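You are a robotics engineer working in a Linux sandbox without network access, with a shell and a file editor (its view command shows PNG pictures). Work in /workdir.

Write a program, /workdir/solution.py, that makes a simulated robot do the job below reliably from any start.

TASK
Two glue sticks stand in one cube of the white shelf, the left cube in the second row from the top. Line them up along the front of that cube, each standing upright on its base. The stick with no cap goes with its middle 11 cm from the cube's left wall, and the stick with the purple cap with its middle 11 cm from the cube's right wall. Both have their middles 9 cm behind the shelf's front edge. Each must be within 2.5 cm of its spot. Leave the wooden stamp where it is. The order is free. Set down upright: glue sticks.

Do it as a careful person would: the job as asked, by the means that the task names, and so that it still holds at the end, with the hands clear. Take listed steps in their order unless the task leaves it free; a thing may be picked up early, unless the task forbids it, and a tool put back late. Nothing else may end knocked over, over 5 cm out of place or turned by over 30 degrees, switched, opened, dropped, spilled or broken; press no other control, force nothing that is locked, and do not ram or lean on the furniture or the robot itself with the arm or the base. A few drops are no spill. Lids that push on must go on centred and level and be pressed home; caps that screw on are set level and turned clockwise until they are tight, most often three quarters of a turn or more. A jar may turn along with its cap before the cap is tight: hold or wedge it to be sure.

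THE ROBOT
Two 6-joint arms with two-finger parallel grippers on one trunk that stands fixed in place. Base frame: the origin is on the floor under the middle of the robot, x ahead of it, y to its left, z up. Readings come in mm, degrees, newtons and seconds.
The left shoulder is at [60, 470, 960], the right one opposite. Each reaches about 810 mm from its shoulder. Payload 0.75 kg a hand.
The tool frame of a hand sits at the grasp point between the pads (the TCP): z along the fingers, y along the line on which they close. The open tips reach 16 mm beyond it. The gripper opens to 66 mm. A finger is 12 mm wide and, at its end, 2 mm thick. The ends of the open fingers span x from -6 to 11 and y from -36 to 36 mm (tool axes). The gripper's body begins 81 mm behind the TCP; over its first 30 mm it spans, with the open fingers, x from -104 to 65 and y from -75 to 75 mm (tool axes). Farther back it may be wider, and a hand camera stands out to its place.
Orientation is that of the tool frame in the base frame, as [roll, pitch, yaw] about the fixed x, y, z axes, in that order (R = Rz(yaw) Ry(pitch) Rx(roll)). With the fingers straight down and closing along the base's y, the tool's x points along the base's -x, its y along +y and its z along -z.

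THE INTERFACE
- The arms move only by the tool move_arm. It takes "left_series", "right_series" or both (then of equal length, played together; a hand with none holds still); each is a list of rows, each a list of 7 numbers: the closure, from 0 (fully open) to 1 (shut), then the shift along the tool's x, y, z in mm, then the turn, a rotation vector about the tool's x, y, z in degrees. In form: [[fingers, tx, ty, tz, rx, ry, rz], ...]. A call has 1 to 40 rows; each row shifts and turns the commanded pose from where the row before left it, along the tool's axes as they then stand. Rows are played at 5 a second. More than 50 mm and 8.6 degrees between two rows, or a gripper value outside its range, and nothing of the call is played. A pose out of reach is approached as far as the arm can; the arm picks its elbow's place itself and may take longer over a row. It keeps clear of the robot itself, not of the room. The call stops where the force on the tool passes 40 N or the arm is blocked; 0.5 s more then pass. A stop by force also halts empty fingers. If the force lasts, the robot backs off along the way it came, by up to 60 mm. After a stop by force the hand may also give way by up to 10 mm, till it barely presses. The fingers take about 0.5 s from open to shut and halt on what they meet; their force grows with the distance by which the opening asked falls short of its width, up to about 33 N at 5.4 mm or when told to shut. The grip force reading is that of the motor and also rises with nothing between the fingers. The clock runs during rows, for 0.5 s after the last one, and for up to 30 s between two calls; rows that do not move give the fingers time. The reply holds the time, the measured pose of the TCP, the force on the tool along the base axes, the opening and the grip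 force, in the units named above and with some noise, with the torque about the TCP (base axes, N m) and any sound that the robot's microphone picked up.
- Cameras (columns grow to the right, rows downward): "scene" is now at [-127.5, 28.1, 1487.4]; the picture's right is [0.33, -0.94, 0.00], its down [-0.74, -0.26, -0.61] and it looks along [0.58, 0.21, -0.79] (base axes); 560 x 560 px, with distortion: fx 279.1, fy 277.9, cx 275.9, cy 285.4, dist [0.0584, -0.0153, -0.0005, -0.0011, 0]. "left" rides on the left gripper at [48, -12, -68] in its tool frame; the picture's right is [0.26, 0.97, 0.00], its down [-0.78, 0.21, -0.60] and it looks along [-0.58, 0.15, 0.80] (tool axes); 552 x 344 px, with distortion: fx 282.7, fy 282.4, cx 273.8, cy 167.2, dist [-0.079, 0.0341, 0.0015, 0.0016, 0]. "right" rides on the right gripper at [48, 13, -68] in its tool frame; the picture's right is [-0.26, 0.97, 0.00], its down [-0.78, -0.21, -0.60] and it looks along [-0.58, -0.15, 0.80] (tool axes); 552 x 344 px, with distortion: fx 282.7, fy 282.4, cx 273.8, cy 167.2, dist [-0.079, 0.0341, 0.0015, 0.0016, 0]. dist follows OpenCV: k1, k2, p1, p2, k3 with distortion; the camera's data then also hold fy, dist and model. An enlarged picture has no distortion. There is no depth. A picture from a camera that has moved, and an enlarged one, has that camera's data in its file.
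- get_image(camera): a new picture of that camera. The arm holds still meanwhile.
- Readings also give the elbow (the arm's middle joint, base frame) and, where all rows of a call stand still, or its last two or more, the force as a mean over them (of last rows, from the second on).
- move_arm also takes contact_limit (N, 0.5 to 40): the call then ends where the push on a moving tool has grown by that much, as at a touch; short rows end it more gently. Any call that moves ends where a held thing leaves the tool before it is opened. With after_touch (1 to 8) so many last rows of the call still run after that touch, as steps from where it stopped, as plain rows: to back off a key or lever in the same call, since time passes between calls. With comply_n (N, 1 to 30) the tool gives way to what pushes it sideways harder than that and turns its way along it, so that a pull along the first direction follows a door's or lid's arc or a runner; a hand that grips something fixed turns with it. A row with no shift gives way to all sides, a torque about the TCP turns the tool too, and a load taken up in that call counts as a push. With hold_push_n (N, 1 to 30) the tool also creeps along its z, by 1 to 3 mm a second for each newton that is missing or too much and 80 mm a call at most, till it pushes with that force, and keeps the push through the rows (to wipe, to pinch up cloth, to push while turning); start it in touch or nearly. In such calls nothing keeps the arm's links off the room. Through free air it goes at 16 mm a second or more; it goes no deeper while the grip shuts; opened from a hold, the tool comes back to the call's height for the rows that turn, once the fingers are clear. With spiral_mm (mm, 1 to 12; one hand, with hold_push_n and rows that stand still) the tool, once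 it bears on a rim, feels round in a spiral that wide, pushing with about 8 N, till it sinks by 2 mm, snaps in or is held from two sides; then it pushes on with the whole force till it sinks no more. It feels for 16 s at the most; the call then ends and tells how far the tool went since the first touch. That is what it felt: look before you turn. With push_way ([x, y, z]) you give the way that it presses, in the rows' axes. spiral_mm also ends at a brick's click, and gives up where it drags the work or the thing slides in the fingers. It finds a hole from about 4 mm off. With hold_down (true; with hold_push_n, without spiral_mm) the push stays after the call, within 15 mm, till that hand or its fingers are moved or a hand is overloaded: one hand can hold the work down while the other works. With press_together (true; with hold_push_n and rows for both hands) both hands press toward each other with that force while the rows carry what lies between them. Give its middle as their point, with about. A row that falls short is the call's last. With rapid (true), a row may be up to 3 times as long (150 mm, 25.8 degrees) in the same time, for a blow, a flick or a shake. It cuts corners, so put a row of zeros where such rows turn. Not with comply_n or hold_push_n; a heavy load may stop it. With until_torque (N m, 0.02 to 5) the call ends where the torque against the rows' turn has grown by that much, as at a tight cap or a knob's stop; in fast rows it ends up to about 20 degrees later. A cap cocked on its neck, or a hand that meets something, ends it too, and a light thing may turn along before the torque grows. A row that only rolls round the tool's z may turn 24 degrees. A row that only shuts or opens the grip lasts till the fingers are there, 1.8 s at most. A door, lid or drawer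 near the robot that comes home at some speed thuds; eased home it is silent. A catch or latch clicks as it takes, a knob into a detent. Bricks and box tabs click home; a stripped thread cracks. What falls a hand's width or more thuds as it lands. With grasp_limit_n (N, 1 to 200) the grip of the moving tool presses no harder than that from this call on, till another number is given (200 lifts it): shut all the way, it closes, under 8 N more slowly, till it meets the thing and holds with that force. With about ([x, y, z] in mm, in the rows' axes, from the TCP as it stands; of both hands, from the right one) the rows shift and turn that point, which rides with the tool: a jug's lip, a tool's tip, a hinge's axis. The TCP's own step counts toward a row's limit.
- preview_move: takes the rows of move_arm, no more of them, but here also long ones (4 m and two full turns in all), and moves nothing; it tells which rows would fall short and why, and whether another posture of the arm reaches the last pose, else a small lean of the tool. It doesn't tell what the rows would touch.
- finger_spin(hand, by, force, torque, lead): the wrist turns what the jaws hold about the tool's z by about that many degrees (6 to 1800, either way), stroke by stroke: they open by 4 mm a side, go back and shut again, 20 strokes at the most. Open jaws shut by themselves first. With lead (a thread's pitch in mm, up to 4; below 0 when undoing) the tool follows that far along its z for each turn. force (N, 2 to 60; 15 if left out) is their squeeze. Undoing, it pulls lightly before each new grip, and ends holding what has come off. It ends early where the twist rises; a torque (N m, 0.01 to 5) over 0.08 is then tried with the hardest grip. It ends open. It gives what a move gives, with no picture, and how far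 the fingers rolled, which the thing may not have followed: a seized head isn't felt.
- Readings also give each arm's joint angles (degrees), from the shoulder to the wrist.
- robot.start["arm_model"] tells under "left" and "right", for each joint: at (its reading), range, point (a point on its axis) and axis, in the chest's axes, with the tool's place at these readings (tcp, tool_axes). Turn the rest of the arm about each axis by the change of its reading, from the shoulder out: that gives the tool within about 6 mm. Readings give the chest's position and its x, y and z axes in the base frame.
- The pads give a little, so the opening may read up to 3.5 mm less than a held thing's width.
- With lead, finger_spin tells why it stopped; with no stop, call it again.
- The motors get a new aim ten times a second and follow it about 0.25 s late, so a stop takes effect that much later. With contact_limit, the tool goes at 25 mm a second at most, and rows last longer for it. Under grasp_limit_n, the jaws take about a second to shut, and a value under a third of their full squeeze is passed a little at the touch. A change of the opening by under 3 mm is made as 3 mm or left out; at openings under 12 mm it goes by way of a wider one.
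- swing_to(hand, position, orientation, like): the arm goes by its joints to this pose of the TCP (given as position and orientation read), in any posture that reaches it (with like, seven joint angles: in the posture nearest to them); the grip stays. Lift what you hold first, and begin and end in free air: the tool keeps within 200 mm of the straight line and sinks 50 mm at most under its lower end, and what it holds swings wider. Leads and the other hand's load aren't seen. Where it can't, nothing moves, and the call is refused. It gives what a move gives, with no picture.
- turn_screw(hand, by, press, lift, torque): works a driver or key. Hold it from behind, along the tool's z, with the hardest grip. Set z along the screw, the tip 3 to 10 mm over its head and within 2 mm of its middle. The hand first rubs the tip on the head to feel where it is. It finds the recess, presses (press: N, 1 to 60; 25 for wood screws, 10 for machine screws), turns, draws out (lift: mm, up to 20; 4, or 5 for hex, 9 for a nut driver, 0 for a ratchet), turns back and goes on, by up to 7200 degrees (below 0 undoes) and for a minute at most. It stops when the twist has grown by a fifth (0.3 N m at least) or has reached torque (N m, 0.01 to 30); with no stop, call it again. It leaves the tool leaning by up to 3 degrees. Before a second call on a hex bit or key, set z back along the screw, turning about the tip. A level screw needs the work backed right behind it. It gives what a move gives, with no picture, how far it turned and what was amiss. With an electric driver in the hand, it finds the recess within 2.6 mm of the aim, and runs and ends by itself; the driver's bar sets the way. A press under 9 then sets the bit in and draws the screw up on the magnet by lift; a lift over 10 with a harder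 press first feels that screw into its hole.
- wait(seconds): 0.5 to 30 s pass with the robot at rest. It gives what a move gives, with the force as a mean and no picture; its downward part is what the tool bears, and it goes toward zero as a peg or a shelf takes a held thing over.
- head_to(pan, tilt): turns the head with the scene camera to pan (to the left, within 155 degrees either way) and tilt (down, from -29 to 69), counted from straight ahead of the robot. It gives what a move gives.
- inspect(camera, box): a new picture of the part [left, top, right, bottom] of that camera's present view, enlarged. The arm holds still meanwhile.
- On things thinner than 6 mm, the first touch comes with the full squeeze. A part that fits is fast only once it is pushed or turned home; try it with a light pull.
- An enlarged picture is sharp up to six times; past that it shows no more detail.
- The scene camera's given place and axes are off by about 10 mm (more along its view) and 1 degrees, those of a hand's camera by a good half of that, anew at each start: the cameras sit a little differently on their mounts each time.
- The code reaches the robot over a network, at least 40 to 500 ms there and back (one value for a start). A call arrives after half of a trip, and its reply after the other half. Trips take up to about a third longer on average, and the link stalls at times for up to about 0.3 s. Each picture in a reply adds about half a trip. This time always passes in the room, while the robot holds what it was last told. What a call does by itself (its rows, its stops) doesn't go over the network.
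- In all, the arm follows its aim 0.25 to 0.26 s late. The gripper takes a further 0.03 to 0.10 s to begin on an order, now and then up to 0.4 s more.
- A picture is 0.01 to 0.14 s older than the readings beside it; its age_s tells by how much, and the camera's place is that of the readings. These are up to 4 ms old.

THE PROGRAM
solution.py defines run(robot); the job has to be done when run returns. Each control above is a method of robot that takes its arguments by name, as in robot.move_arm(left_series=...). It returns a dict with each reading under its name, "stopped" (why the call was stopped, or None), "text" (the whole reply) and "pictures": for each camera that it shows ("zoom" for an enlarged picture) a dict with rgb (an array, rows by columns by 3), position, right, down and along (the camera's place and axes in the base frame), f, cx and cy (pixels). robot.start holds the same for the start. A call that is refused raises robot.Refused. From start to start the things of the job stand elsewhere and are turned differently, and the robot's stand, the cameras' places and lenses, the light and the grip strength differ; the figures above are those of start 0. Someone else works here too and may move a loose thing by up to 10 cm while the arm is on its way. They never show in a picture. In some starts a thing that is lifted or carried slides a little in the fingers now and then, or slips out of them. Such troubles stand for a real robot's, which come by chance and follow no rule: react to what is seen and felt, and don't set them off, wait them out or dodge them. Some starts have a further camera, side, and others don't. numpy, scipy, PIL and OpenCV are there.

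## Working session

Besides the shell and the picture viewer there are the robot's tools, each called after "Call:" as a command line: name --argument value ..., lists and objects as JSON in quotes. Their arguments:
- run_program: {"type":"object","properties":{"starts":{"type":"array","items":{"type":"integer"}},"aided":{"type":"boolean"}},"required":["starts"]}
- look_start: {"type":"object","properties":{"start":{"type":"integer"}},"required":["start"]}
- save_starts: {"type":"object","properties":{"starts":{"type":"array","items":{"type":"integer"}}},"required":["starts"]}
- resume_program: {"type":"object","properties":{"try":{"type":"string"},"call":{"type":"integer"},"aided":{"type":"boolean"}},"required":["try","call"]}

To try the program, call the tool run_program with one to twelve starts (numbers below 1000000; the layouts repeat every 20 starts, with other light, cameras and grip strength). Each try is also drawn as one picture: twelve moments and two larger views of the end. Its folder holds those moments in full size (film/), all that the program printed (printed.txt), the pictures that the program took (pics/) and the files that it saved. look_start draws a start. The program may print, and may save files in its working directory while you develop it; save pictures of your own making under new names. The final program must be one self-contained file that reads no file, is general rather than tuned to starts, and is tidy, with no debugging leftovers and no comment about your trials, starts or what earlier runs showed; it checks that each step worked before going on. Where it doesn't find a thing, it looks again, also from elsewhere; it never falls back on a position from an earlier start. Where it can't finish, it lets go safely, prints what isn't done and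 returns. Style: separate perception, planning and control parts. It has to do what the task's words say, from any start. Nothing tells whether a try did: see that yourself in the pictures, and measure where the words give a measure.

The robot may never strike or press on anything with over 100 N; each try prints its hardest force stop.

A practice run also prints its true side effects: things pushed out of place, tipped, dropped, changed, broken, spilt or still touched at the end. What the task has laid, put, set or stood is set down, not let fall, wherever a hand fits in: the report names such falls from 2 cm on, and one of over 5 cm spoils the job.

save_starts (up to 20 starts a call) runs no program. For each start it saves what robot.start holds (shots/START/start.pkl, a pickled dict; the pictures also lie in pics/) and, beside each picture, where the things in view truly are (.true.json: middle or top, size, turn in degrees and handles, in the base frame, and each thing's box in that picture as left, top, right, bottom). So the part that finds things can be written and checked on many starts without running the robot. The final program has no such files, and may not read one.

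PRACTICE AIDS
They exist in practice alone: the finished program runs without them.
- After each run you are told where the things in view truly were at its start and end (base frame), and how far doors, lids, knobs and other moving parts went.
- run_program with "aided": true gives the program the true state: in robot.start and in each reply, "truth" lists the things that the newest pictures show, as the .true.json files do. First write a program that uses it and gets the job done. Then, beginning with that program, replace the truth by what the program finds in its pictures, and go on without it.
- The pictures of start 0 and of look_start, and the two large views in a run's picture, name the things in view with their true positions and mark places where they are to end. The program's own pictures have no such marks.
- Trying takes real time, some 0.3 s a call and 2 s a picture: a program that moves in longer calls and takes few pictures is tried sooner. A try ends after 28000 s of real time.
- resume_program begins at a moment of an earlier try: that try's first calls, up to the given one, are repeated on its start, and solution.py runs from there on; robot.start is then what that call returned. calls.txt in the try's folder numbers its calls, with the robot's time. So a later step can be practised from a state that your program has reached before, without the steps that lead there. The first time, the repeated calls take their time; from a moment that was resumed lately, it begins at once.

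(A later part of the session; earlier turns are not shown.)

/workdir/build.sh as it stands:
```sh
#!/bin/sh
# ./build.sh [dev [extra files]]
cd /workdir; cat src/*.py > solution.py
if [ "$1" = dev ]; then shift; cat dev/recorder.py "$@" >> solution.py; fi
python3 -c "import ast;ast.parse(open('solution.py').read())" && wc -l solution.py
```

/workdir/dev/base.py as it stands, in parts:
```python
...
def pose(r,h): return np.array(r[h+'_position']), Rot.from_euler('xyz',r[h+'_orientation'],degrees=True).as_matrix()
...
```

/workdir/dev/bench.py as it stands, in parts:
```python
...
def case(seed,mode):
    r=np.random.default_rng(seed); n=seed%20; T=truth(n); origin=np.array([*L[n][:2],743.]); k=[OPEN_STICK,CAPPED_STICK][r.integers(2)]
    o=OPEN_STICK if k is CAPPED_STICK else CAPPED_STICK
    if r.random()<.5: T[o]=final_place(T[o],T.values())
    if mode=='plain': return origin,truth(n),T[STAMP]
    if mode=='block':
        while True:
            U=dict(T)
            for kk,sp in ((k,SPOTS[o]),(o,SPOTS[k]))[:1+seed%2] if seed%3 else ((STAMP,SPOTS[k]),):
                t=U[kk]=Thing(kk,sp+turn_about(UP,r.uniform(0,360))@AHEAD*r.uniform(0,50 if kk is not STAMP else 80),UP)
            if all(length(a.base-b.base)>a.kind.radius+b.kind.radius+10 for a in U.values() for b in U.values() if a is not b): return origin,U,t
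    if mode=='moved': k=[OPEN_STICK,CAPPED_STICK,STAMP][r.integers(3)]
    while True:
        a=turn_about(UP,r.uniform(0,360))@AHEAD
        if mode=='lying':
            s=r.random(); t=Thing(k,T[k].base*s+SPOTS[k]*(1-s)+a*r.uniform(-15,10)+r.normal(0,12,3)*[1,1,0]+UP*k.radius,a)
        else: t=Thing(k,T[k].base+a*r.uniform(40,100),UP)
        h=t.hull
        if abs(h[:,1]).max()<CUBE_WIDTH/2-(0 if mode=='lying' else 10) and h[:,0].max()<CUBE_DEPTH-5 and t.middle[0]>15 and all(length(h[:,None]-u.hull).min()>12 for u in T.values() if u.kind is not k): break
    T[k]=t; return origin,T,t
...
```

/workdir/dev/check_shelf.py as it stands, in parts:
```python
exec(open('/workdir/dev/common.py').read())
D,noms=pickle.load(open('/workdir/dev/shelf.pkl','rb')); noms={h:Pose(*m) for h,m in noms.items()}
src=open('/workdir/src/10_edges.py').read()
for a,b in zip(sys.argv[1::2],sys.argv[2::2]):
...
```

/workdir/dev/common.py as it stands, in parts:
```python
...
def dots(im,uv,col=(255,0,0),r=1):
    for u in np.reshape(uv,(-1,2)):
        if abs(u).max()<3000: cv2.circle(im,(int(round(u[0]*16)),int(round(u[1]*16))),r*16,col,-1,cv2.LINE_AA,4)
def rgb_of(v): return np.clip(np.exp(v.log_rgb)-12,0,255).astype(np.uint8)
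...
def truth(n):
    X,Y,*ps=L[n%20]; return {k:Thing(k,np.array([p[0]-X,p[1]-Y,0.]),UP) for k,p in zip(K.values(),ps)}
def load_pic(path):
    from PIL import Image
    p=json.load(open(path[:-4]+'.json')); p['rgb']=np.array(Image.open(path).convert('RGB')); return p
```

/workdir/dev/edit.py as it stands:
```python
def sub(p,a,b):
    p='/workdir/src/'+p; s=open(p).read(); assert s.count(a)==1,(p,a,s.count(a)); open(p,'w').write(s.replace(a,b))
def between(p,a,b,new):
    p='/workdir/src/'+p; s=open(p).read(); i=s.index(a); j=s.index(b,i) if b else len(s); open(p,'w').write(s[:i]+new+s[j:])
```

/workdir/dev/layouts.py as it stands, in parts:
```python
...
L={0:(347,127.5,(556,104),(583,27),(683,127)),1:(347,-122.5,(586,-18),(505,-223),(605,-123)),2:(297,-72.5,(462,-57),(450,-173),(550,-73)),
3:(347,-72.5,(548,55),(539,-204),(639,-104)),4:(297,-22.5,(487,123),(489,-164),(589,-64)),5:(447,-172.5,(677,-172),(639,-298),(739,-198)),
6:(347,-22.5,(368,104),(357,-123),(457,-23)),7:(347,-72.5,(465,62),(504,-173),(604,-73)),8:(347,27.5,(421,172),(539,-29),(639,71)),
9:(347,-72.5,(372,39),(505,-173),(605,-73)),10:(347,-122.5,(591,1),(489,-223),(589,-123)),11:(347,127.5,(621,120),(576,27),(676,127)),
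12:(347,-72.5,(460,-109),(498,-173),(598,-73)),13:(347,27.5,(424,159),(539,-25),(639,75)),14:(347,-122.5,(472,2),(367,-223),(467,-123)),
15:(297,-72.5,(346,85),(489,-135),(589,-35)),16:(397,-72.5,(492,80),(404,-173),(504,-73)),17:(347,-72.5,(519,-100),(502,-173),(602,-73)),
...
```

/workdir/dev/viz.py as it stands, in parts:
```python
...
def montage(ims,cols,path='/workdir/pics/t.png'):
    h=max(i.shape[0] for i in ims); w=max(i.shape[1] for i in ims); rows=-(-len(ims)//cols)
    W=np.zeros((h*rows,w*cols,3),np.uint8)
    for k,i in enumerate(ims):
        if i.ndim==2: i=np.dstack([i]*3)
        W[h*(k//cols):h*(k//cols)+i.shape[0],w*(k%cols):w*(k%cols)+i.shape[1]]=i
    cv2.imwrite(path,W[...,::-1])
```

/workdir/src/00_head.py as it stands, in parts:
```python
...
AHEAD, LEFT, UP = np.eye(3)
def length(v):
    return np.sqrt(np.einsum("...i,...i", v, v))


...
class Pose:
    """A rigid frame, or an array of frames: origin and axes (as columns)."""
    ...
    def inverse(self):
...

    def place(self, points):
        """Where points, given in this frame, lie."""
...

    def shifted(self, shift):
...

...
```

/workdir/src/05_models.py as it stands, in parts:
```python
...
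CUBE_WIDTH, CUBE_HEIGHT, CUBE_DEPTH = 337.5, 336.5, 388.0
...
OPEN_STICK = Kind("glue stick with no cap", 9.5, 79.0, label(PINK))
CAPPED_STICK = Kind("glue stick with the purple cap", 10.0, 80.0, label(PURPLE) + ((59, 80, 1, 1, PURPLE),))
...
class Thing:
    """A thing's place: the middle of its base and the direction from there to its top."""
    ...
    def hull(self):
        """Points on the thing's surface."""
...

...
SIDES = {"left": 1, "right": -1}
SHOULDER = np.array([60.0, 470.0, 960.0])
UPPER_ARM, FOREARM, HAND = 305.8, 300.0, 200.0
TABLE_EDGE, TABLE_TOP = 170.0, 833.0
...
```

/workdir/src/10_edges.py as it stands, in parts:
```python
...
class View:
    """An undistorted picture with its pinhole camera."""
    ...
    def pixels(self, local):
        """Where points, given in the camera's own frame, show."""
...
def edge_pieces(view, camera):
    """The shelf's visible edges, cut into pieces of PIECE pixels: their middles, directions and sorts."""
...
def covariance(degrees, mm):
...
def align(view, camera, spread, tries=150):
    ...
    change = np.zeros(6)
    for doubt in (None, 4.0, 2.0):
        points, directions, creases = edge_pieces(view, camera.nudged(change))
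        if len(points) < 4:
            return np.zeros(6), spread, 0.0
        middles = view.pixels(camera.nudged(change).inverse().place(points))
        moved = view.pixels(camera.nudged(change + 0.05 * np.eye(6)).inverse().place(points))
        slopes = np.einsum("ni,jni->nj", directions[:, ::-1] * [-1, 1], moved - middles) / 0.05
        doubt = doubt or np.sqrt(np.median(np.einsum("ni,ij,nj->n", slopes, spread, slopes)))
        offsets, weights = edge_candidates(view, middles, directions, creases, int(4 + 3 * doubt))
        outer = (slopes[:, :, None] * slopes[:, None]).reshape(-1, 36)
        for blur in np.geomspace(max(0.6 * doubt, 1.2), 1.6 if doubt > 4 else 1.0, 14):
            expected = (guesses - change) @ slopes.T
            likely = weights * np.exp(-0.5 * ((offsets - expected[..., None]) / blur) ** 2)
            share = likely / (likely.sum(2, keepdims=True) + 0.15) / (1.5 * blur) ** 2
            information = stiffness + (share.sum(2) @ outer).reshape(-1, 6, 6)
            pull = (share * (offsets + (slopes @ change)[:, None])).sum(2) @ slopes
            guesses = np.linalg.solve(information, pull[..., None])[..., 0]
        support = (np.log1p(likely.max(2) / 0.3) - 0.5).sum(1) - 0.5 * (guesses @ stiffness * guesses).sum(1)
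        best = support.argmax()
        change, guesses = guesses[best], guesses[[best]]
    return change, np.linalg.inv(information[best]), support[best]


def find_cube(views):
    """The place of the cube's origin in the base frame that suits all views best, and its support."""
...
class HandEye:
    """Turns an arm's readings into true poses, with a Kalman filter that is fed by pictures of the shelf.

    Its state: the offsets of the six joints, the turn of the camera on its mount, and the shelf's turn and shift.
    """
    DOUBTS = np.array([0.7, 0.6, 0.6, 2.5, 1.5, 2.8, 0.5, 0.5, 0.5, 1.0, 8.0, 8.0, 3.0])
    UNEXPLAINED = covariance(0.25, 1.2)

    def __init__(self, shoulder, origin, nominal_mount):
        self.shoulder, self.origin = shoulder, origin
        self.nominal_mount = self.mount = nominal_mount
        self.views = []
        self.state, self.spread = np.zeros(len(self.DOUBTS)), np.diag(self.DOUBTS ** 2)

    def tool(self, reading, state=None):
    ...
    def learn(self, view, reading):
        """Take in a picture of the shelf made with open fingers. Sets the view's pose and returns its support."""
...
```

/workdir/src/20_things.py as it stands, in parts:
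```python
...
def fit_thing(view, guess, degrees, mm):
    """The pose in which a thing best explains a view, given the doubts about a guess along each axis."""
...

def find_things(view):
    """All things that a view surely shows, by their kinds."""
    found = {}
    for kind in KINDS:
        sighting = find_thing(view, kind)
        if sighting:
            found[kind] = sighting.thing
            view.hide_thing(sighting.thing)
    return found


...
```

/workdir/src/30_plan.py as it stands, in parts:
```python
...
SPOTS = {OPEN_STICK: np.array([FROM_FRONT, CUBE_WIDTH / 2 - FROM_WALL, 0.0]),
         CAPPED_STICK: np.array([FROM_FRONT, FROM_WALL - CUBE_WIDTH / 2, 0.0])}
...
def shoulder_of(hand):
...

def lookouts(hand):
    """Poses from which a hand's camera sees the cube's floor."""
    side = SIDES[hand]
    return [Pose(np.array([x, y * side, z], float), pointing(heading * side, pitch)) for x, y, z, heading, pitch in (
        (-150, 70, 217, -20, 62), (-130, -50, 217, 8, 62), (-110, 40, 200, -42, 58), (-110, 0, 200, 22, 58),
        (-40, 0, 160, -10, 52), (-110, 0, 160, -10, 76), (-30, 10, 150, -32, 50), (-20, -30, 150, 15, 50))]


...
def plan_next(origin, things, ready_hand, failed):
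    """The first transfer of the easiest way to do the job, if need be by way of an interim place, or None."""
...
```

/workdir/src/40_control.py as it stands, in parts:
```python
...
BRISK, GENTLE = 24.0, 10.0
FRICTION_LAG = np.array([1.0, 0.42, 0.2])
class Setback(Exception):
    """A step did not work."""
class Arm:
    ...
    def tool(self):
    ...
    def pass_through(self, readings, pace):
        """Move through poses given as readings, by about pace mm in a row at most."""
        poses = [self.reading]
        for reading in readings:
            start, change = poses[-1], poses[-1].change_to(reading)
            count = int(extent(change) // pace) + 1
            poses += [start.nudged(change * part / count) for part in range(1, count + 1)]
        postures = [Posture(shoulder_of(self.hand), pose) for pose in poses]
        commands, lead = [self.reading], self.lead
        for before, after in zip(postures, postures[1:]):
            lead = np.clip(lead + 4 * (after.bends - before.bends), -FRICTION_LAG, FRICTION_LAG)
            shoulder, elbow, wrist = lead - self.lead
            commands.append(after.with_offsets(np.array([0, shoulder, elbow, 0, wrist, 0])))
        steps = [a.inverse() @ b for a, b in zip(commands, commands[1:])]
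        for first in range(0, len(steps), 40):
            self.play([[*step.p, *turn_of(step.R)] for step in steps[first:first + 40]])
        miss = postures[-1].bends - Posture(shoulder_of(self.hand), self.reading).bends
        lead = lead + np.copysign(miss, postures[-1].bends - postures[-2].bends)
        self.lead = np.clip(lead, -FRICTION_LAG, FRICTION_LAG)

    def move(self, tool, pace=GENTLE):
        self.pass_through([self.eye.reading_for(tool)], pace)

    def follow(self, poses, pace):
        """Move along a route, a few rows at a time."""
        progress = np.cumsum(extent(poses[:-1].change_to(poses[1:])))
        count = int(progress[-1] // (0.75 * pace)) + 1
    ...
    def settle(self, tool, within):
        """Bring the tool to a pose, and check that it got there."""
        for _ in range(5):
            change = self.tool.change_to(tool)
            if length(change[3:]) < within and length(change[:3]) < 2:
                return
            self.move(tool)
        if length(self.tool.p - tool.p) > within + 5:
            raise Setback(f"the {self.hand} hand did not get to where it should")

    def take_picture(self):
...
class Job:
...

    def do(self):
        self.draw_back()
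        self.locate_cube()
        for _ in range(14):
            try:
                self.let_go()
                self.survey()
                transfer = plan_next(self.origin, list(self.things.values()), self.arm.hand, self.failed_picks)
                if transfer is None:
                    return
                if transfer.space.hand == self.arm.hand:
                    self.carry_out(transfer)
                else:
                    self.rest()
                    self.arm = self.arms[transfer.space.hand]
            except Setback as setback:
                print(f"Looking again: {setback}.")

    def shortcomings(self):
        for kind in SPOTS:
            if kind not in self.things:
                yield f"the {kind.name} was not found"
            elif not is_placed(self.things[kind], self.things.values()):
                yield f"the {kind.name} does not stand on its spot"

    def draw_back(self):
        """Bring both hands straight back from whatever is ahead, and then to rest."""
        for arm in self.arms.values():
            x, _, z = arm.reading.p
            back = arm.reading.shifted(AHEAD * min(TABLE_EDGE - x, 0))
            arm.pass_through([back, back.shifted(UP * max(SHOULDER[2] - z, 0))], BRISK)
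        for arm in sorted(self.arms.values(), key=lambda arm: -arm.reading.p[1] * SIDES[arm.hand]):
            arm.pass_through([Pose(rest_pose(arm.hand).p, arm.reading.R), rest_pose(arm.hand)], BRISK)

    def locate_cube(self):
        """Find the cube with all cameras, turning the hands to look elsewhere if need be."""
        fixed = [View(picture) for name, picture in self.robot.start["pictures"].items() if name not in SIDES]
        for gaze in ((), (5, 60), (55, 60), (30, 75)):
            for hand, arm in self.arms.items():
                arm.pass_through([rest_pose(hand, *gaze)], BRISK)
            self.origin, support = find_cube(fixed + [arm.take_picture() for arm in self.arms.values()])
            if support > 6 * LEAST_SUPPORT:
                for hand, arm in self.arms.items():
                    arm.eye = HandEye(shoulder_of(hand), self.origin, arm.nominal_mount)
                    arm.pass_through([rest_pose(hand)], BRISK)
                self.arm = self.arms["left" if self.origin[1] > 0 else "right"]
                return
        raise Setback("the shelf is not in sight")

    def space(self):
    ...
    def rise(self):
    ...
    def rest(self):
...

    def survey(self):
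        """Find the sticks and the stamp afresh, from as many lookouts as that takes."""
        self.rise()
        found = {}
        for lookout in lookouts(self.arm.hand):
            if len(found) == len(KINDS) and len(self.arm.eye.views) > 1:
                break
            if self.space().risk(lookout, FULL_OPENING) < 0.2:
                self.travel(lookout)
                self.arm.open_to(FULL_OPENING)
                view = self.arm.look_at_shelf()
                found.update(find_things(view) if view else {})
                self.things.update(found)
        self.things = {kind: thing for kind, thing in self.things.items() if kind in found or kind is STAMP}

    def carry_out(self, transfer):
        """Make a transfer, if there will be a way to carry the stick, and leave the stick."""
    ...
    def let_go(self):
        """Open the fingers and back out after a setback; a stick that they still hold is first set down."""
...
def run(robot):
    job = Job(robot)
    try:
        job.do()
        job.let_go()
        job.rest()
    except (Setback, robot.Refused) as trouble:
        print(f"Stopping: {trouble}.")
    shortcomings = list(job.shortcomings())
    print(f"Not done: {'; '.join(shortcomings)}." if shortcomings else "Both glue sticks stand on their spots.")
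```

```bash
cd /workdir && export OMP_NUM_THREADS=1; python3 - <<'EOF'
import sys; sys.path.insert(0,'dev')
from edit import *
sub('10_edges.py','np.sqrt(np.median(np.einsum("ni,ij,nj->n", slopes, spread, slopes)))','np.sqrt(np.einsum("ni,ij,nj->n", slopes, spread, slopes).max())')
sub('10_edges.py','covariance(0.25, 1.2)','covariance(0.35, 2.0)')
EOF
python3 dev/check_shelf.py 'tries=150' 'tries=400'
python3 dev/check_shelf.py 'guesses[best], guesses[[best]]' 'guesses[best], guesses'
python3 dev/check_shelf.py 'max(0.6 * doubt, 1.2)' 'max(0.35 * doubt, 1.2)'
python3 dev/check_shelf.py 'max(0.6 * doubt, 1.2)' 'max(0.35 * doubt, 1.2)' 'tries=150' 'tries=400'
cat > /tmp/d.py <<'EOF'
exec(open('/workdir/dev/common.py').read())
D,noms=pickle.load(open('/workdir/dev/shelf.pkl','rb')); noms={h:Pose(*m) for h,m in noms.items()}
r=[r for r in D if r.endswith('67')][0]; d=D[r]; T=truth(67); ims=[]
for j in range(3):
    o=d['origin']+np.random.default_rng(j*1000+67).normal(0,4,3)*[1,1,0]*(j>0); h,p,_=d['views'][0]
    e=HandEye(shoulder_of(h),o,noms[h]); v=View(p); sup=e.learn(v,v.pose@noms[h].inverse()); print(o,sup,e.state,v.pose.p,[(fit_thing(v,T[k],0,(10,10,0)).thing.base-T[k].base) for k in SPOTS])
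    im=cv2.resize(rgb_of(v),None,fx=1.5,fy=1.5); dots(im,1.5*v.pixels(v.pose.inverse().place(edge_pieces(v,v.pose)[0]))+.25,r=2); ims.append(im)
montage(ims,2,'/tmp/a.png')
EOF
python3 /tmp/d.py
```

```text
n 522 support 58.2 mean [ 2.1 -0.2] sd [1.03, 1.19] max [ 5.6 10.9]
 worst y [(67, -10.9), (63, -3.9), (63, -3.9), (63, -3.9), (45, -3.2), (45, -3.2), (45, -3.1), (55, -3.0)] 
 worst x [(45, 5.6), (45, 5.5), (45, 5.5), (67, 5.1), (45, 4.6), (45, 4.5), (67, 4.5), (67, 4.4)]
n 522 support 58.3 mean [ 2.1 -0.2] sd [1.05, 1.09] max [5.6 3.9]
 worst y [(63, -3.9), (63, -3.9), (63, -3.9), (45, -3.2), (45, -3.2), (45, -3.1), (55, -3.0), (55, -2.9)] 
 worst x [(45, 5.6), (45, 5.5), (45, 5.5), (45, 4.6), (45, 4.5), (83, 4.4), (83, 4.4), (68, -4.4)]
n 522 support 58.1 mean [ 2.1 -0.2] sd [1.24, 1.19] max [ 7.1 10.9]
 worst y [(67, -10.9), (63, -3.9), (63, -3.9), (63, -3.9), (45, -3.2), (45, -3.2), (55, -2.9), (55, -2.9)] 
 worst x [(61, -7.1), (61, -6.1), (45, 5.6), (45, 5.5), (45, 5.3), (45, 5.1), (67, 5.0), (77, 4.9)]
n 522 support 58.1 mean [ 2.1 -0.2] sd [1.21, 1.21] max [ 7.1 10.9]
 worst y [(67, -10.9), (63, -3.9), (63, -3.9), (63, -3.9), (45, -3.3), (45, -3.3), (45, -3.2), (55, -3.0)] 
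 worst x [(61, -7.1), (61, -6.1), (45, 5.5), (45, 5.4), (45, 5.4), (67, 5.0), (83, 4.8), (45, 4.6)]
[351.5 -69.9 743. ] 55.56663454222097 [ 0.4 -0.1 -0.3 -2.1 -1.2 -2.1 -0.  -0.1 -0.1 -0.1 -2.3  7.3  0.1] [-225.   -70.7  253.9] [array([2. , 1.5, 0. ]), array([3.3, 0. , 0. ])]
[353.8 -67.3 743. ] 55.211190473354975 [ 0.3 -0.  -0.3 -2.1 -1.3 -2.2 -0.  -0.  -0.1 -0.1 -0.5  9.3  0.1] [-225.   -70.8  253.8] [array([2. , 1.5, 0. ]), array([3.3, 0. , 0. ])]
[355.8 -60.9 743. ] 37.92032698895846 [ 0.3 -0.6 -0.4 -1.6 -1.6 -2.5 -0.2 -0.  -0.1  0.8 -1.5 -3.4  1.7] [-227.5  -93.5  260.2] [array([ 4.4, -1.9,  0. ]), array([  5.1, -10.9,   0. ])]
```

```bash
cd /workdir && export OMP_NUM_THREADS=1; python3 - <<'EOF'
import sys; sys.path.insert(0,'dev')
from edit import *
sub('10_edges.py','change, guesses = guesses[best], guesses[[best]]','change = guesses[best]')
sub('20_things.py','''def find_things(view):''','''def within_walls(thing):
    """A thing, shifted out of a side wall that it seems to reach into."""
    y = thing.hull[:, 1]
    excess = y - np.clip(y, -CUBE_WIDTH / 2, CUBE_WIDTH / 2)
    return replace(thing, base=thing.base - LEFT * (excess.max() + excess.min()))


def find_things(view):''')
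sub('20_things.py','found[kind] = sighting.thing','found[kind] = within_walls(sighting.thing)')
sub('30_plan.py','''def lookouts(hand):''','''def plan_draw_back(hand, tool):
    """Poses, in the base frame, that take a hand straight back as far as its shoulder leaves room, and then up."""
    x, y, z = tool.p - shoulder_of(hand)
    nearest = max(TABLE_EDGE - SHOULDER[0], np.sqrt(max(SHOULDER_ROOM ** 2 - y ** 2, 0)))
    back = tool.shifted(AHEAD * min(nearest - x, 0))
    return [back, back.shifted(UP * max(-z, 0))]


def lookouts(hand):''')
sub('05_models.py','SHOULDER = np.array([60.0, 470.0, 960.0])','SHOULDER, SHOULDER_ROOM = np.array([60.0, 470.0, 960.0]), 140.0')
sub('40_control.py','''        for arm in self.arms.values():
            x, _, z = arm.reading.p
            back = arm.reading.shifted(AHEAD * min(TABLE_EDGE - x, 0))
            arm.pass_through([back, back.shifted(UP * max(SHOULDER[2] - z, 0))], BRISK)
''','''        for hand, arm in self.arms.items():
            arm.pass_through(plan_draw_back(hand, arm.reading), BRISK)
''')
sub('40_control.py','''        self.lead = np.clip(lead, -FRICTION_LAG, FRICTION_LAG)

    def move''','''        self.lead = np.clip(lead, -FRICTION_LAG, FRICTION_LAG)
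        self.check_arrival(self.reading, poses[-1], 35)

    def check_arrival(self, actual, wanted, within):
        if length(actual.p - wanted.p) > within:
            raise Setback(f"the {self.hand} hand did not get to where it should")

    def move''')
sub('40_control.py','''        if length(self.tool.p - tool.p) > within + 5:
            raise Setback(f"the {self.hand} hand did not get to where it should")
''','''        self.check_arrival(self.tool, tool, within + 5)
''')
between('40_control.py','    def do(self):','    def shortcomings','''    def do(self):
        first_lookouts = [0, 2, 4, 6]
        for _ in range(16):
            try:
                if self.arm is None:
                    self.draw_back()
                    self.locate_cube()
                self.let_go()
                self.survey(first_lookouts[0])
                transfer = plan_next(self.origin, list(self.things.values()), self.arm.hand, self.failed_picks)
                if transfer is None:
                    del first_lookouts[0]
                    if not first_lookouts or not any(self.shortcomings()):
                        return
                elif transfer.space.hand == self.arm.hand:
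                    self.carry_out(transfer)
                else:
                    self.rest()
                    self.arm = self.arms[transfer.space.hand]
            except Setback as setback:
                print(f"Looking again: {setback}.")

    def finish(self):
        if self.arm:
            self.let_go()
            self.rest()

''')
sub('40_control.py','''    def survey(self):
        """Find the sticks and the stamp afresh, from as many lookouts as that takes."""
        self.rise()
        found = {}
        for lookout in lookouts(self.arm.hand):
''','''    def survey(self, first):
        """Find the sticks and the stamp afresh, from the given lookout and as many others as that takes."""
        self.rise()
        found, poses = {}, lookouts(self.arm.hand)
        for lookout in poses[first:] + poses[:first]:
''')
sub('40_control.py','''        job.let_go()
        job.rest()
''','''        job.finish()
''')
EOF
./build.sh
cat > /tmp/d.py <<'EOF'
exec(open('/workdir/dev/common.py').read())
import os
D,noms=pickle.load(open('/workdir/dev/shelf.pkl','rb')); noms={h:Pose(*m) for h,m in noms.items()}
def one(r):
    d=D[r]; f='/workdir/runs/'+r
    if os.path.exists(f+'/rec.pkl'):
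        R=pickle.load(open(f+'/rec.pkl','rb')); pics=[p for n,p in R['start']['pictures'].items() if n not in SIDES]+[c[2]['pictures'][c[1]['camera']] for c in R['calls'] if c[0]=='get_image'][:2]
    else:
        fs=sorted(glob.glob(f+'/pics/*.png')); pics=[load_pic(x) for x in fs if 'scene' in x or 'side' in x]+[load_pic(x) for x in fs if '/000_' not in x][:2]
    t=time.process_time(); o,sup=find_cube([View(p) for p in pics]); t=time.process_time()-t
    h=d['views'][0][0]; e=HandEye(shoulder_of(h),o,noms[h])
    for _,p,_ in d['views'][:2]: v=View(p); e.learn(v,v.pose@noms[h].inverse())
    true=np.array(L[d['n']%20][:2]); return d['n'],t,sup,*(o[:2]-true),*(o[:2]-e.state[10:12]-true)
from multiprocessing import Pool
with Pool(2) as p: R=np.array(p.map(one,[r for r in D if D[r]['views']],1))
print('cpu, support, coarse err, refined err'); print('mean',R[:,1:].mean(0),'\nsd',R[:,1:].std(0),'\nmin',R[:,1:].min(0),'\nmax',R[:,1:].max(0))
EOF
time python3 /tmp/d.py
```

```text
1347 solution.py
cpu, support, coarse err, refined err
mean [ 13.9 281.1   1.2  -0.8   1.4   0.2] 
sd [ 2.8 54.2  5.   4.2  4.1  3.6] 
min [  9.6 156.2  -9.8 -11.1  -6.6  -7.6] 
max [ 18.9 376.9  14.    9.    8.5   9.7]
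real	5m28.589s
user	10m41.128s
sys	0m1.939s
```

```bash
cd /workdir && export OMP_NUM_THREADS=1; python3 - <<'EOF'
p='dev/bench.py'; s=open(p).read()
s=s.replace("    if mode=='block':","""    if mode=='noisy':
        U={kk:within_walls(Thing(kk,u.base+(r.normal(0,2,3)+[2.2,0,0])*[1,1,0],UP)) for kk,u in truth(n).items()}
        return origin+(r.normal(0,6,3)+[1,0,0])*[1,1,0],U,U[OPEN_STICK if n in(15,16,10) else CAPPED_STICK]
    if mode=='block':""")
open(p,'w').write(s)
EOF
time python3 dev/bench.py noisy "[n+20*k for n,c in ((4,24),(15,24),(18,24),(16,6),(10,6),(3,4)) for k in range(c)]" v > /tmp/noisy.txt; grep -E "FAIL|!| of " /tmp/noisy.txt; python3 - <<'EOF'
import re,collections
c=collections.defaultdict(list)
for l in open('/tmp/noisy.txt'):
    if l.startswith('ok'): c[int(l.split()[1])%20].append(max(map(float,re.findall(r' c(\d\.\d\d)',l))))
for k,v in c.items(): print(k,sorted(v))
EOF
```

```text
88 of 88
4 [0.42, 0.5, 0.53, 0.53, 0.56, 0.56, 0.57, 0.6, 0.6, 0.61, 0.64, 0.64, 0.65, 0.67, 0.7, 0.71, 0.77, 0.77, 0.81, 0.86, 0.92, 0.97, 0.99, 1.02]
15 [0.25, 0.31, 0.31, 0.31, 0.32, 0.35, 0.43, 0.44, 0.47, 0.6, 0.64, 0.66, 0.75, 0.78, 0.79, 0.8, 0.84, 0.95, 1.02, 1.02, 1.02, 1.02, 1.03, 1.03]
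18 [0.3, 0.33, 0.36, 0.36, 0.37, 0.37, 0.38, 0.38, 0.4, 0.41, 0.43, 0.43, 0.44, 0.48, 0.49, 0.5, 0.5, 0.54, 0.57, 0.59, 0.6, 0.6, 0.6, 0.62]
16 [0.2, 0.21, 0.26, 0.35, 0.37, 0.39]
10 [0.16, 0.18, 0.18, 0.18, 0.19, 0.19]
3 [0.08, 0.08, 0.11, 0.14]
real	4m57.453s
user	9m26.684s
sys	0m22.818s
```

```bash
cd /workdir && ./build.sh && awk 'length>120' solution.py | wc -l; rm -rf keep/src_v6; cp -r src keep/src_v6; md5sum solution.py
```

```text
1347 solution.py
0
b37e2952aafd45d8149b2b6808e0c01d  solution.py
```

Call:
run_program --starts '[95,115,84,104,85,86,87,88,89,90,91,93]'

```text
start 95: the program ran to its end; ended at 170 s after 114 calls; force stops 0; side effects: none; picture: runs/022_start95/film.png
truly, at the start (base frame, mm): glue stick middle [346.0, 85.0, 784.0], turned 96.0 degrees; second left craft shelf cube top [489.0, -73.0, 743.0], turned -90.0 degrees; glue stick middle [489.0, -135.0, 784.0], turned -90.0 degrees; tall glass middle [417.0, -8.0, 1170.0], turned -84.0 degrees; food box middle [389.0, -428.0, 1126.0], turned -90.0 degrees; glue cap middle [489.0, -135.0, 813.0], turned -90.0 degrees; art brush middle [425.0, -28.0, 1222.0], turned -67.0 degrees; lid middle [389.0, -428.0, 1155.0], turned -90.0 degrees; glue middle [346.0, 85.0, 811.0], slid to 8.0 (shut 0.0, open 20.0); art brush middle [430.0, 7.0, 1220.0], turned 11.0 degrees; glue stick knob middle [489.0, -135.0, 747.0], turned to -0.0 degrees (shut 0.0, open 1800.0); glue stick knob middle [346.0, 85.0, 747.0], turned to 720.0 degrees (shut 0.0, open 1800.0); construction paper middle [404.0, -420.0, 743.0], its own corners [[322.0, -310.0, 743.0], [334.0, -538.0, 743.0], [486.0, -531.0, 743.0], [474.0, -302.0, 743.0]], 100% lying open; construction paper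 middle [411.0, -425.0, 743.0], its own corners [[343.0, -305.0, 743.0], [327.0, -534.0, 743.0], [479.0, -545.0, 743.0], [495.0, -316.0, 743.0]], 100% lying open; construction paper middle [418.0, -430.0, 744.0], its own corners [[340.0, -317.0, 744.0], [344.0, -546.0, 744.0], [496.0, -543.0, 744.0], [492.0, -314.0, 744.0]], 100% lying open; construction paper middle [425.0, -435.0, 744.0], its own corners [[364.0, -312.0, 744.0], [335.0, -540.0, 744.0], [486.0, -558.0, 744.0], [514.0, -330.0, 744.0]], 100% lying open
truly, at the end (base frame, mm): glue stick middle [391.0, -15.0, 784.0], turned 36.0 degrees; glue stick middle [386.0, -134.0, 784.0], turned -90.0 degrees; glue cap middle [386.0, -134.0, 813.0], turned -90.0 degrees; lid middle [389.0, -428.0, 1155.0], turned -90.0 degrees; glue stick knob middle [386.0, -134.0, 747.0], turned to 0.0 degrees (shut 0.0, open 1800.0); construction paper middle [404.0, -420.0, 743.0], its own corners [[322.0, -310.0, 743.0], [334.0, -538.0, 743.0], [486.0, -531.0, 743.0], [474.0, -302.0, 743.0]], 100% lying open; construction paper middle [411.0, -425.0, 743.0], its own corners [[343.0, -305.0, 743.0], [327.0, -534.0, 743.0], [479.0, -545.0, 743.0], [495.0, -316.0, 743.0]], 100% lying open; glue middle [391.0, -15.0, 811.0], slid to 8.0 (shut 0.0, open 20.0); construction paper middle [418.0, -430.0, 744.0], its own corners [[340.0, -317.0, 744.0], [344.0, -546.0, 744.0], [496.0, -543.0, 744.0], [492.0, -314.0, 744.0]], 100% lying open; tall glass middle [417.0, -8.0, 1170.0], turned -84.0 degrees; construction paper middle [425.0, -435.0, 744.0], its own corners [[364.0, -312.0, 744.0], [335.0, -540.0, 744.0], [486.0, -558.0, 744.0], [514.0, -330.0, 744.0]], 100% lying open; glue stick knob middle [391.0, -15.0, 747.0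], turned to 719.8 degrees (shut 0.0, open 1800.0); art brush middle [430.0, 7.0, 1220.0], turned 11.0 degrees
truly, parts that move: glue slides from 0 (shut) to 20 (open) mm: 8 at the start, 8 to 8 on the way, 8 at the end; glue stick knob turns from 0 (shut) to 1800 (open) degrees: -0 at the start, -0 to -0 on the way, -0 at the end; glue stick knob turns from 0 (shut) to 1800 (open) degrees: 720 at the start, 720 to 720 on the way, 720 at the end; glue stick knob turns from 0 (shut) to 1800 (open) degrees: 720 at the start, 719.8 to 720 on the way, 719.8 at the end; glue stick knob turns from 0 (shut) to 1800 (open) degrees: -0 at the start, -0 to -0 on the way, -0 at the end; glue stick knob turns from 0 (shut) to 1800 (open) degrees: -0 at the start, -0 to -0 on the way, -0 at the end; glue stick knob turns from 0 (shut) to 1800 (open) degrees: -0 at the start, -0 to -0 on the way, -0 at the end; glue stick knob turns from 0 (shut) to 1800 (open) degrees: -0 at the start, -0 to -0 on the way, -0 at the end
Both glue sticks stand on their spots.

start 115: the program ran to its end; ended at 190 s after 117 calls; force stops 0; side effects: none; picture: runs/022_start115/film.png
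truly, at the start (base frame, mm): glue stick middle [346.0, 85.0, 784.0], turned 96.0 degrees; second left craft shelf cube top [489.0, -73.0, 743.0], turned -90.0 degrees; glue stick middle [489.0, -135.0, 784.0], turned -90.0 degrees; tall glass middle [417.0, -8.0, 1170.0], turned -84.0 degrees; glue cap middle [489.0, -135.0, 813.0], turned -90.0 degrees; glue middle [346.0, 85.0, 811.0], slid to 8.0 (shut 0.0, open 20.0); glue stick knob middle [489.0, -135.0, 747.0], turned to -0.0 degrees (shut 0.0, open 1800.0); glue stick knob middle [346.0, 85.0, 747.0], turned to 720.0 degrees (shut 0.0, open 1800.0); construction paper middle [404.0, -420.0, 743.0], its own corners [[322.0, -310.0, 743.0], [334.0, -538.0, 743.0], [486.0, -531.0, 743.0], [474.0, -302.0, 743.0]], 100% lying open; construction paper middle [411.0, -425.0, 743.0], its own corners [[343.0, -305.0, 743.0], [327.0, -534.0, 743.0], [479.0, -545.0, 743.0], [495.0, -316.0, 743.0]], 100% lying open; construction paper middle [418.0, -430.0, 744.0], its own corners [[340.0, -317.0, 744.0], [344.0, -546.0, 744.0], [496.0, -543.0, 744.0], [492.0, -314.0, 744.0]], 100% lying open; construction paper middle [425.0, -435.0, 744.0], its own corners [[364.0, -312.0, 744.0], [335.0, -540.0, 744.0], [486.0, -558.0, 744.0], [514.0, -330.0, 744.0]], 100% lying open; star stamp middle [589.0, -35.0, 756.0], turned -90.0 degrees
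truly, at the end (base frame, mm): glue stick middle [389.0, -13.0, 784.0], turned 33.0 degrees; second left craft shelf cube top [489.0, -73.0, 743.0], turned -90.0 degrees; glue stick middle [388.0, -131.0, 784.0], turned -89.0 degrees; glue cap middle [388.0, -131.0, 813.0], turned -89.0 degrees; glue stick knob middle [388.0, -131.0, 747.0], turned to -0.0 degrees (shut 0.0, open 1800.0); construction paper middle [404.0, -420.0, 743.0], its own corners [[322.0, -310.0, 743.0], [334.0, -538.0, 743.0], [486.0, -531.0, 743.0], [474.0, -302.0, 743.0]], 100% lying open; construction paper middle [411.0, -425.0, 743.0], its own corners [[343.0, -305.0, 743.0], [327.0, -534.0, 743.0], [479.0, -545.0, 743.0], [495.0, -316.0, 743.0]], 100% lying open; glue middle [389.0, -13.0, 811.0], slid to 8.0 (shut 0.0, open 20.0); construction paper middle [418.0, -430.0, 744.0], its own corners [[340.0, -317.0, 744.0], [344.0, -546.0, 744.0], [496.0, -543.0, 744.0], [492.0, -314.0, 744.0]], 100% lying open; tall glass middle [417.0, -8.0, 1170.0], turned -84.0 degrees; construction paper middle [425.0, -435.0, 744.0], its own corners [[364.0, -312.0, 744.0], [335.0, -540.0, 744.0], [486.0, -558.0, 744.0], [514.0, -330.0, 744.0]], 100% lying open; glue stick knob middle [389.0, -13.0, 747.0], turned to 719.6 degrees (shut 0.0, open 1800.0)
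truly, parts that move: glue slides from 0 (shut) to 20 (open) mm: 8 at the start, 8 to 8 on the way, 8 at the end; glue stick knob turns from 0 (shut) to 1800 (open) degrees: -0 at the start, -0 to -0 on the way, -0 at the end; glue stick knob turns from 0 (shut) to 1800 (open) degrees: 720 at the start, 720 to 720 on the way, 720 at the end; glue stick knob turns from 0 (shut) to 1800 (open) degrees: 0 at the start, 0 to 0 on the way, 0 at the end; glue stick knob turns from 0 (shut) to 1800 (open) degrees: 0 at the start, 0 to 0 on the way, 0 at the end; glue stick knob turns from 0 (shut) to 1800 (open) degrees: 0 at the start, 0 to 0 on the way, 0 at the end; glue stick knob turns from 0 (shut) to 1800 (open) degrees: 0 at the start, 0 to 0 on the way, 0 at the end; glue stick knob turns from 0 (shut) to 1800 (open) degrees: 0 at the start, 0 to 0 on the way, 0 at the end
Both glue sticks stand on their spots.

start 84: the program ran to its end; ended at 163 s after 107 calls; force stops 0; side effects: none; picture: runs/022_start84/film.png
truly, at the start (base frame, mm): glue stick middle [487.0, 123.0, 784.0], turned 142.0 degrees; second left craft shelf cube top [489.0, -23.0, 743.0], turned -90.0 degrees; glue stick middle [489.0, -164.0, 784.0], turned -90.0 degrees; tall glass middle [417.0, 42.0, 1170.0], turned -84.0 degrees; glue cap middle [489.0, -164.0, 813.0], turned -90.0 degrees; glue middle [487.0, 123.0, 811.0], slid to 8.0 (shut 0.0, open 20.0); glue stick knob middle [489.0, -164.0, 747.0], turned to -0.0 degrees (shut 0.0, open 1800.0); glue stick knob middle [487.0, 123.0, 747.0], turned to 720.0 degrees (shut 0.0, open 1800.0); construction paper middle [404.0, -370.0, 743.0], its own corners [[322.0, -260.0, 743.0], [334.0, -488.0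, 743.0], [486.0, -481.0, 743.0], [474.0, -252.0, 743.0]], 100% lying open; construction paper middle [411.0, -375.0, 743.0], its own corners [[343.0, -255.0, 743.0], [327.0, -484.0, 743.0], [479.0, -495.0, 743.0], [495.0, -266.0, 743.0]], 100% lying open; construction paper middle [418.0, -380.0, 744.0], its own corners [[340.0, -267.0, 744.0], [344.0, -496.0, 744.0], [496.0, -493.0, 744.0], [492.0, -264.0, 744.0]], 100% lying open; construction paper middle [425.0, -385.0, 744.0], its own corners [[364.0, -262.0, 744.0], [335.0, -490.0, 744.0], [486.0, -508.0, 744.0], [514.0, -280.0, 744.0]], 100% lying open; star stamp middle [589.0, -64.0, 756.0], turned -90.0 degrees
truly, at the end (base frame, mm): glue stick middle [383.0, 40.0, 784.0], turned 122.0 degrees; second left craft shelf cube top [489.0, -23.0, 743.0], turned -90.0 degrees; glue stick middle [387.0, -75.0, 784.0], turned -80.0 degrees; glue cap middle [387.0, -75.0, 813.0], turned -80.0 degrees; construction paper middle [404.0, -370.0, 743.0], its own corners [[322.0, -260.0, 743.0], [334.0, -488.0, 743.0], [486.0, -481.0, 743.0], [474.0, -252.0, 743.0]], 100% lying open; construction paper middle [411.0, -375.0, 743.0], its own corners [[343.0, -255.0, 743.0], [327.0, -484.0, 743.0], [479.0, -495.0, 743.0], [495.0, -266.0, 743.0]], 100% lying open; glue middle [383.0, 40.0, 811.0], slid to 8.0 (shut 0.0, open 20.0); construction paper middle [418.0, -380.0, 744.0], its own corners [[340.0, -267.0, 744.0], [344.0, -496.0, 744.0], [496.0, -493.0, 744.0], [492.0, -264.0, 744.0]], 100% lying open; construction paper middle [425.0, -385.0, 744.0], its own corners [[364.0, -262.0, 744.0], [335.0, -490.0, 744.0], [486.0, -508.0, 744.0], [514.0, -280.0, 744.0]], 100% lying open; tall glass middle [417.0, 42.0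, 1170.0], turned -84.0 degrees; glue stick knob middle [387.0, -75.0, 747.0], turned to -0.0 degrees (shut 0.0, open 1800.0); glue stick knob middle [383.0, 40.0, 747.0], turned to 720.0 degrees (shut 0.0, open 1800.0)
truly, parts that move: glue slides from 0 (shut) to 20 (open) mm: 8 at the start, 8 to 8 on the way, 8 at the end; glue stick knob turns from 0 (shut) to 1800 (open) degrees: -0 at the start, -0 to -0 on the way, -0 at the end; glue stick knob turns from 0 (shut) to 1800 (open) degrees: 720 at the start, 720 to 720 on the way, 720 at the end; glue stick knob turns from 0 (shut) to 1800 (open) degrees: -0 at the start, -0 to 720 on the way, 720 at the end; glue stick knob turns from 0 (shut) to 1800 (open) degrees: -0 at the start, -0 to -0 on the way, -0 at the end; glue stick knob turns from 0 (shut) to 1800 (open) degrees: -0 at the start, -0 to -0 on the way, -0 at the end; glue stick knob turns from 0 (shut) to 1800 (open) degrees: -0 at the start, -0 to -0 on the way, -0 at the end; glue stick knob turns from 0 (shut) to 1800 (open) degrees: -0 at the start, -0 to -0 on the way, -0 at the end
Both glue sticks stand on their spots.

start 104: the program ran to its end; ended at 155 s after 107 calls; force stops 0; side effects: none; picture: runs/022_start104/film.png
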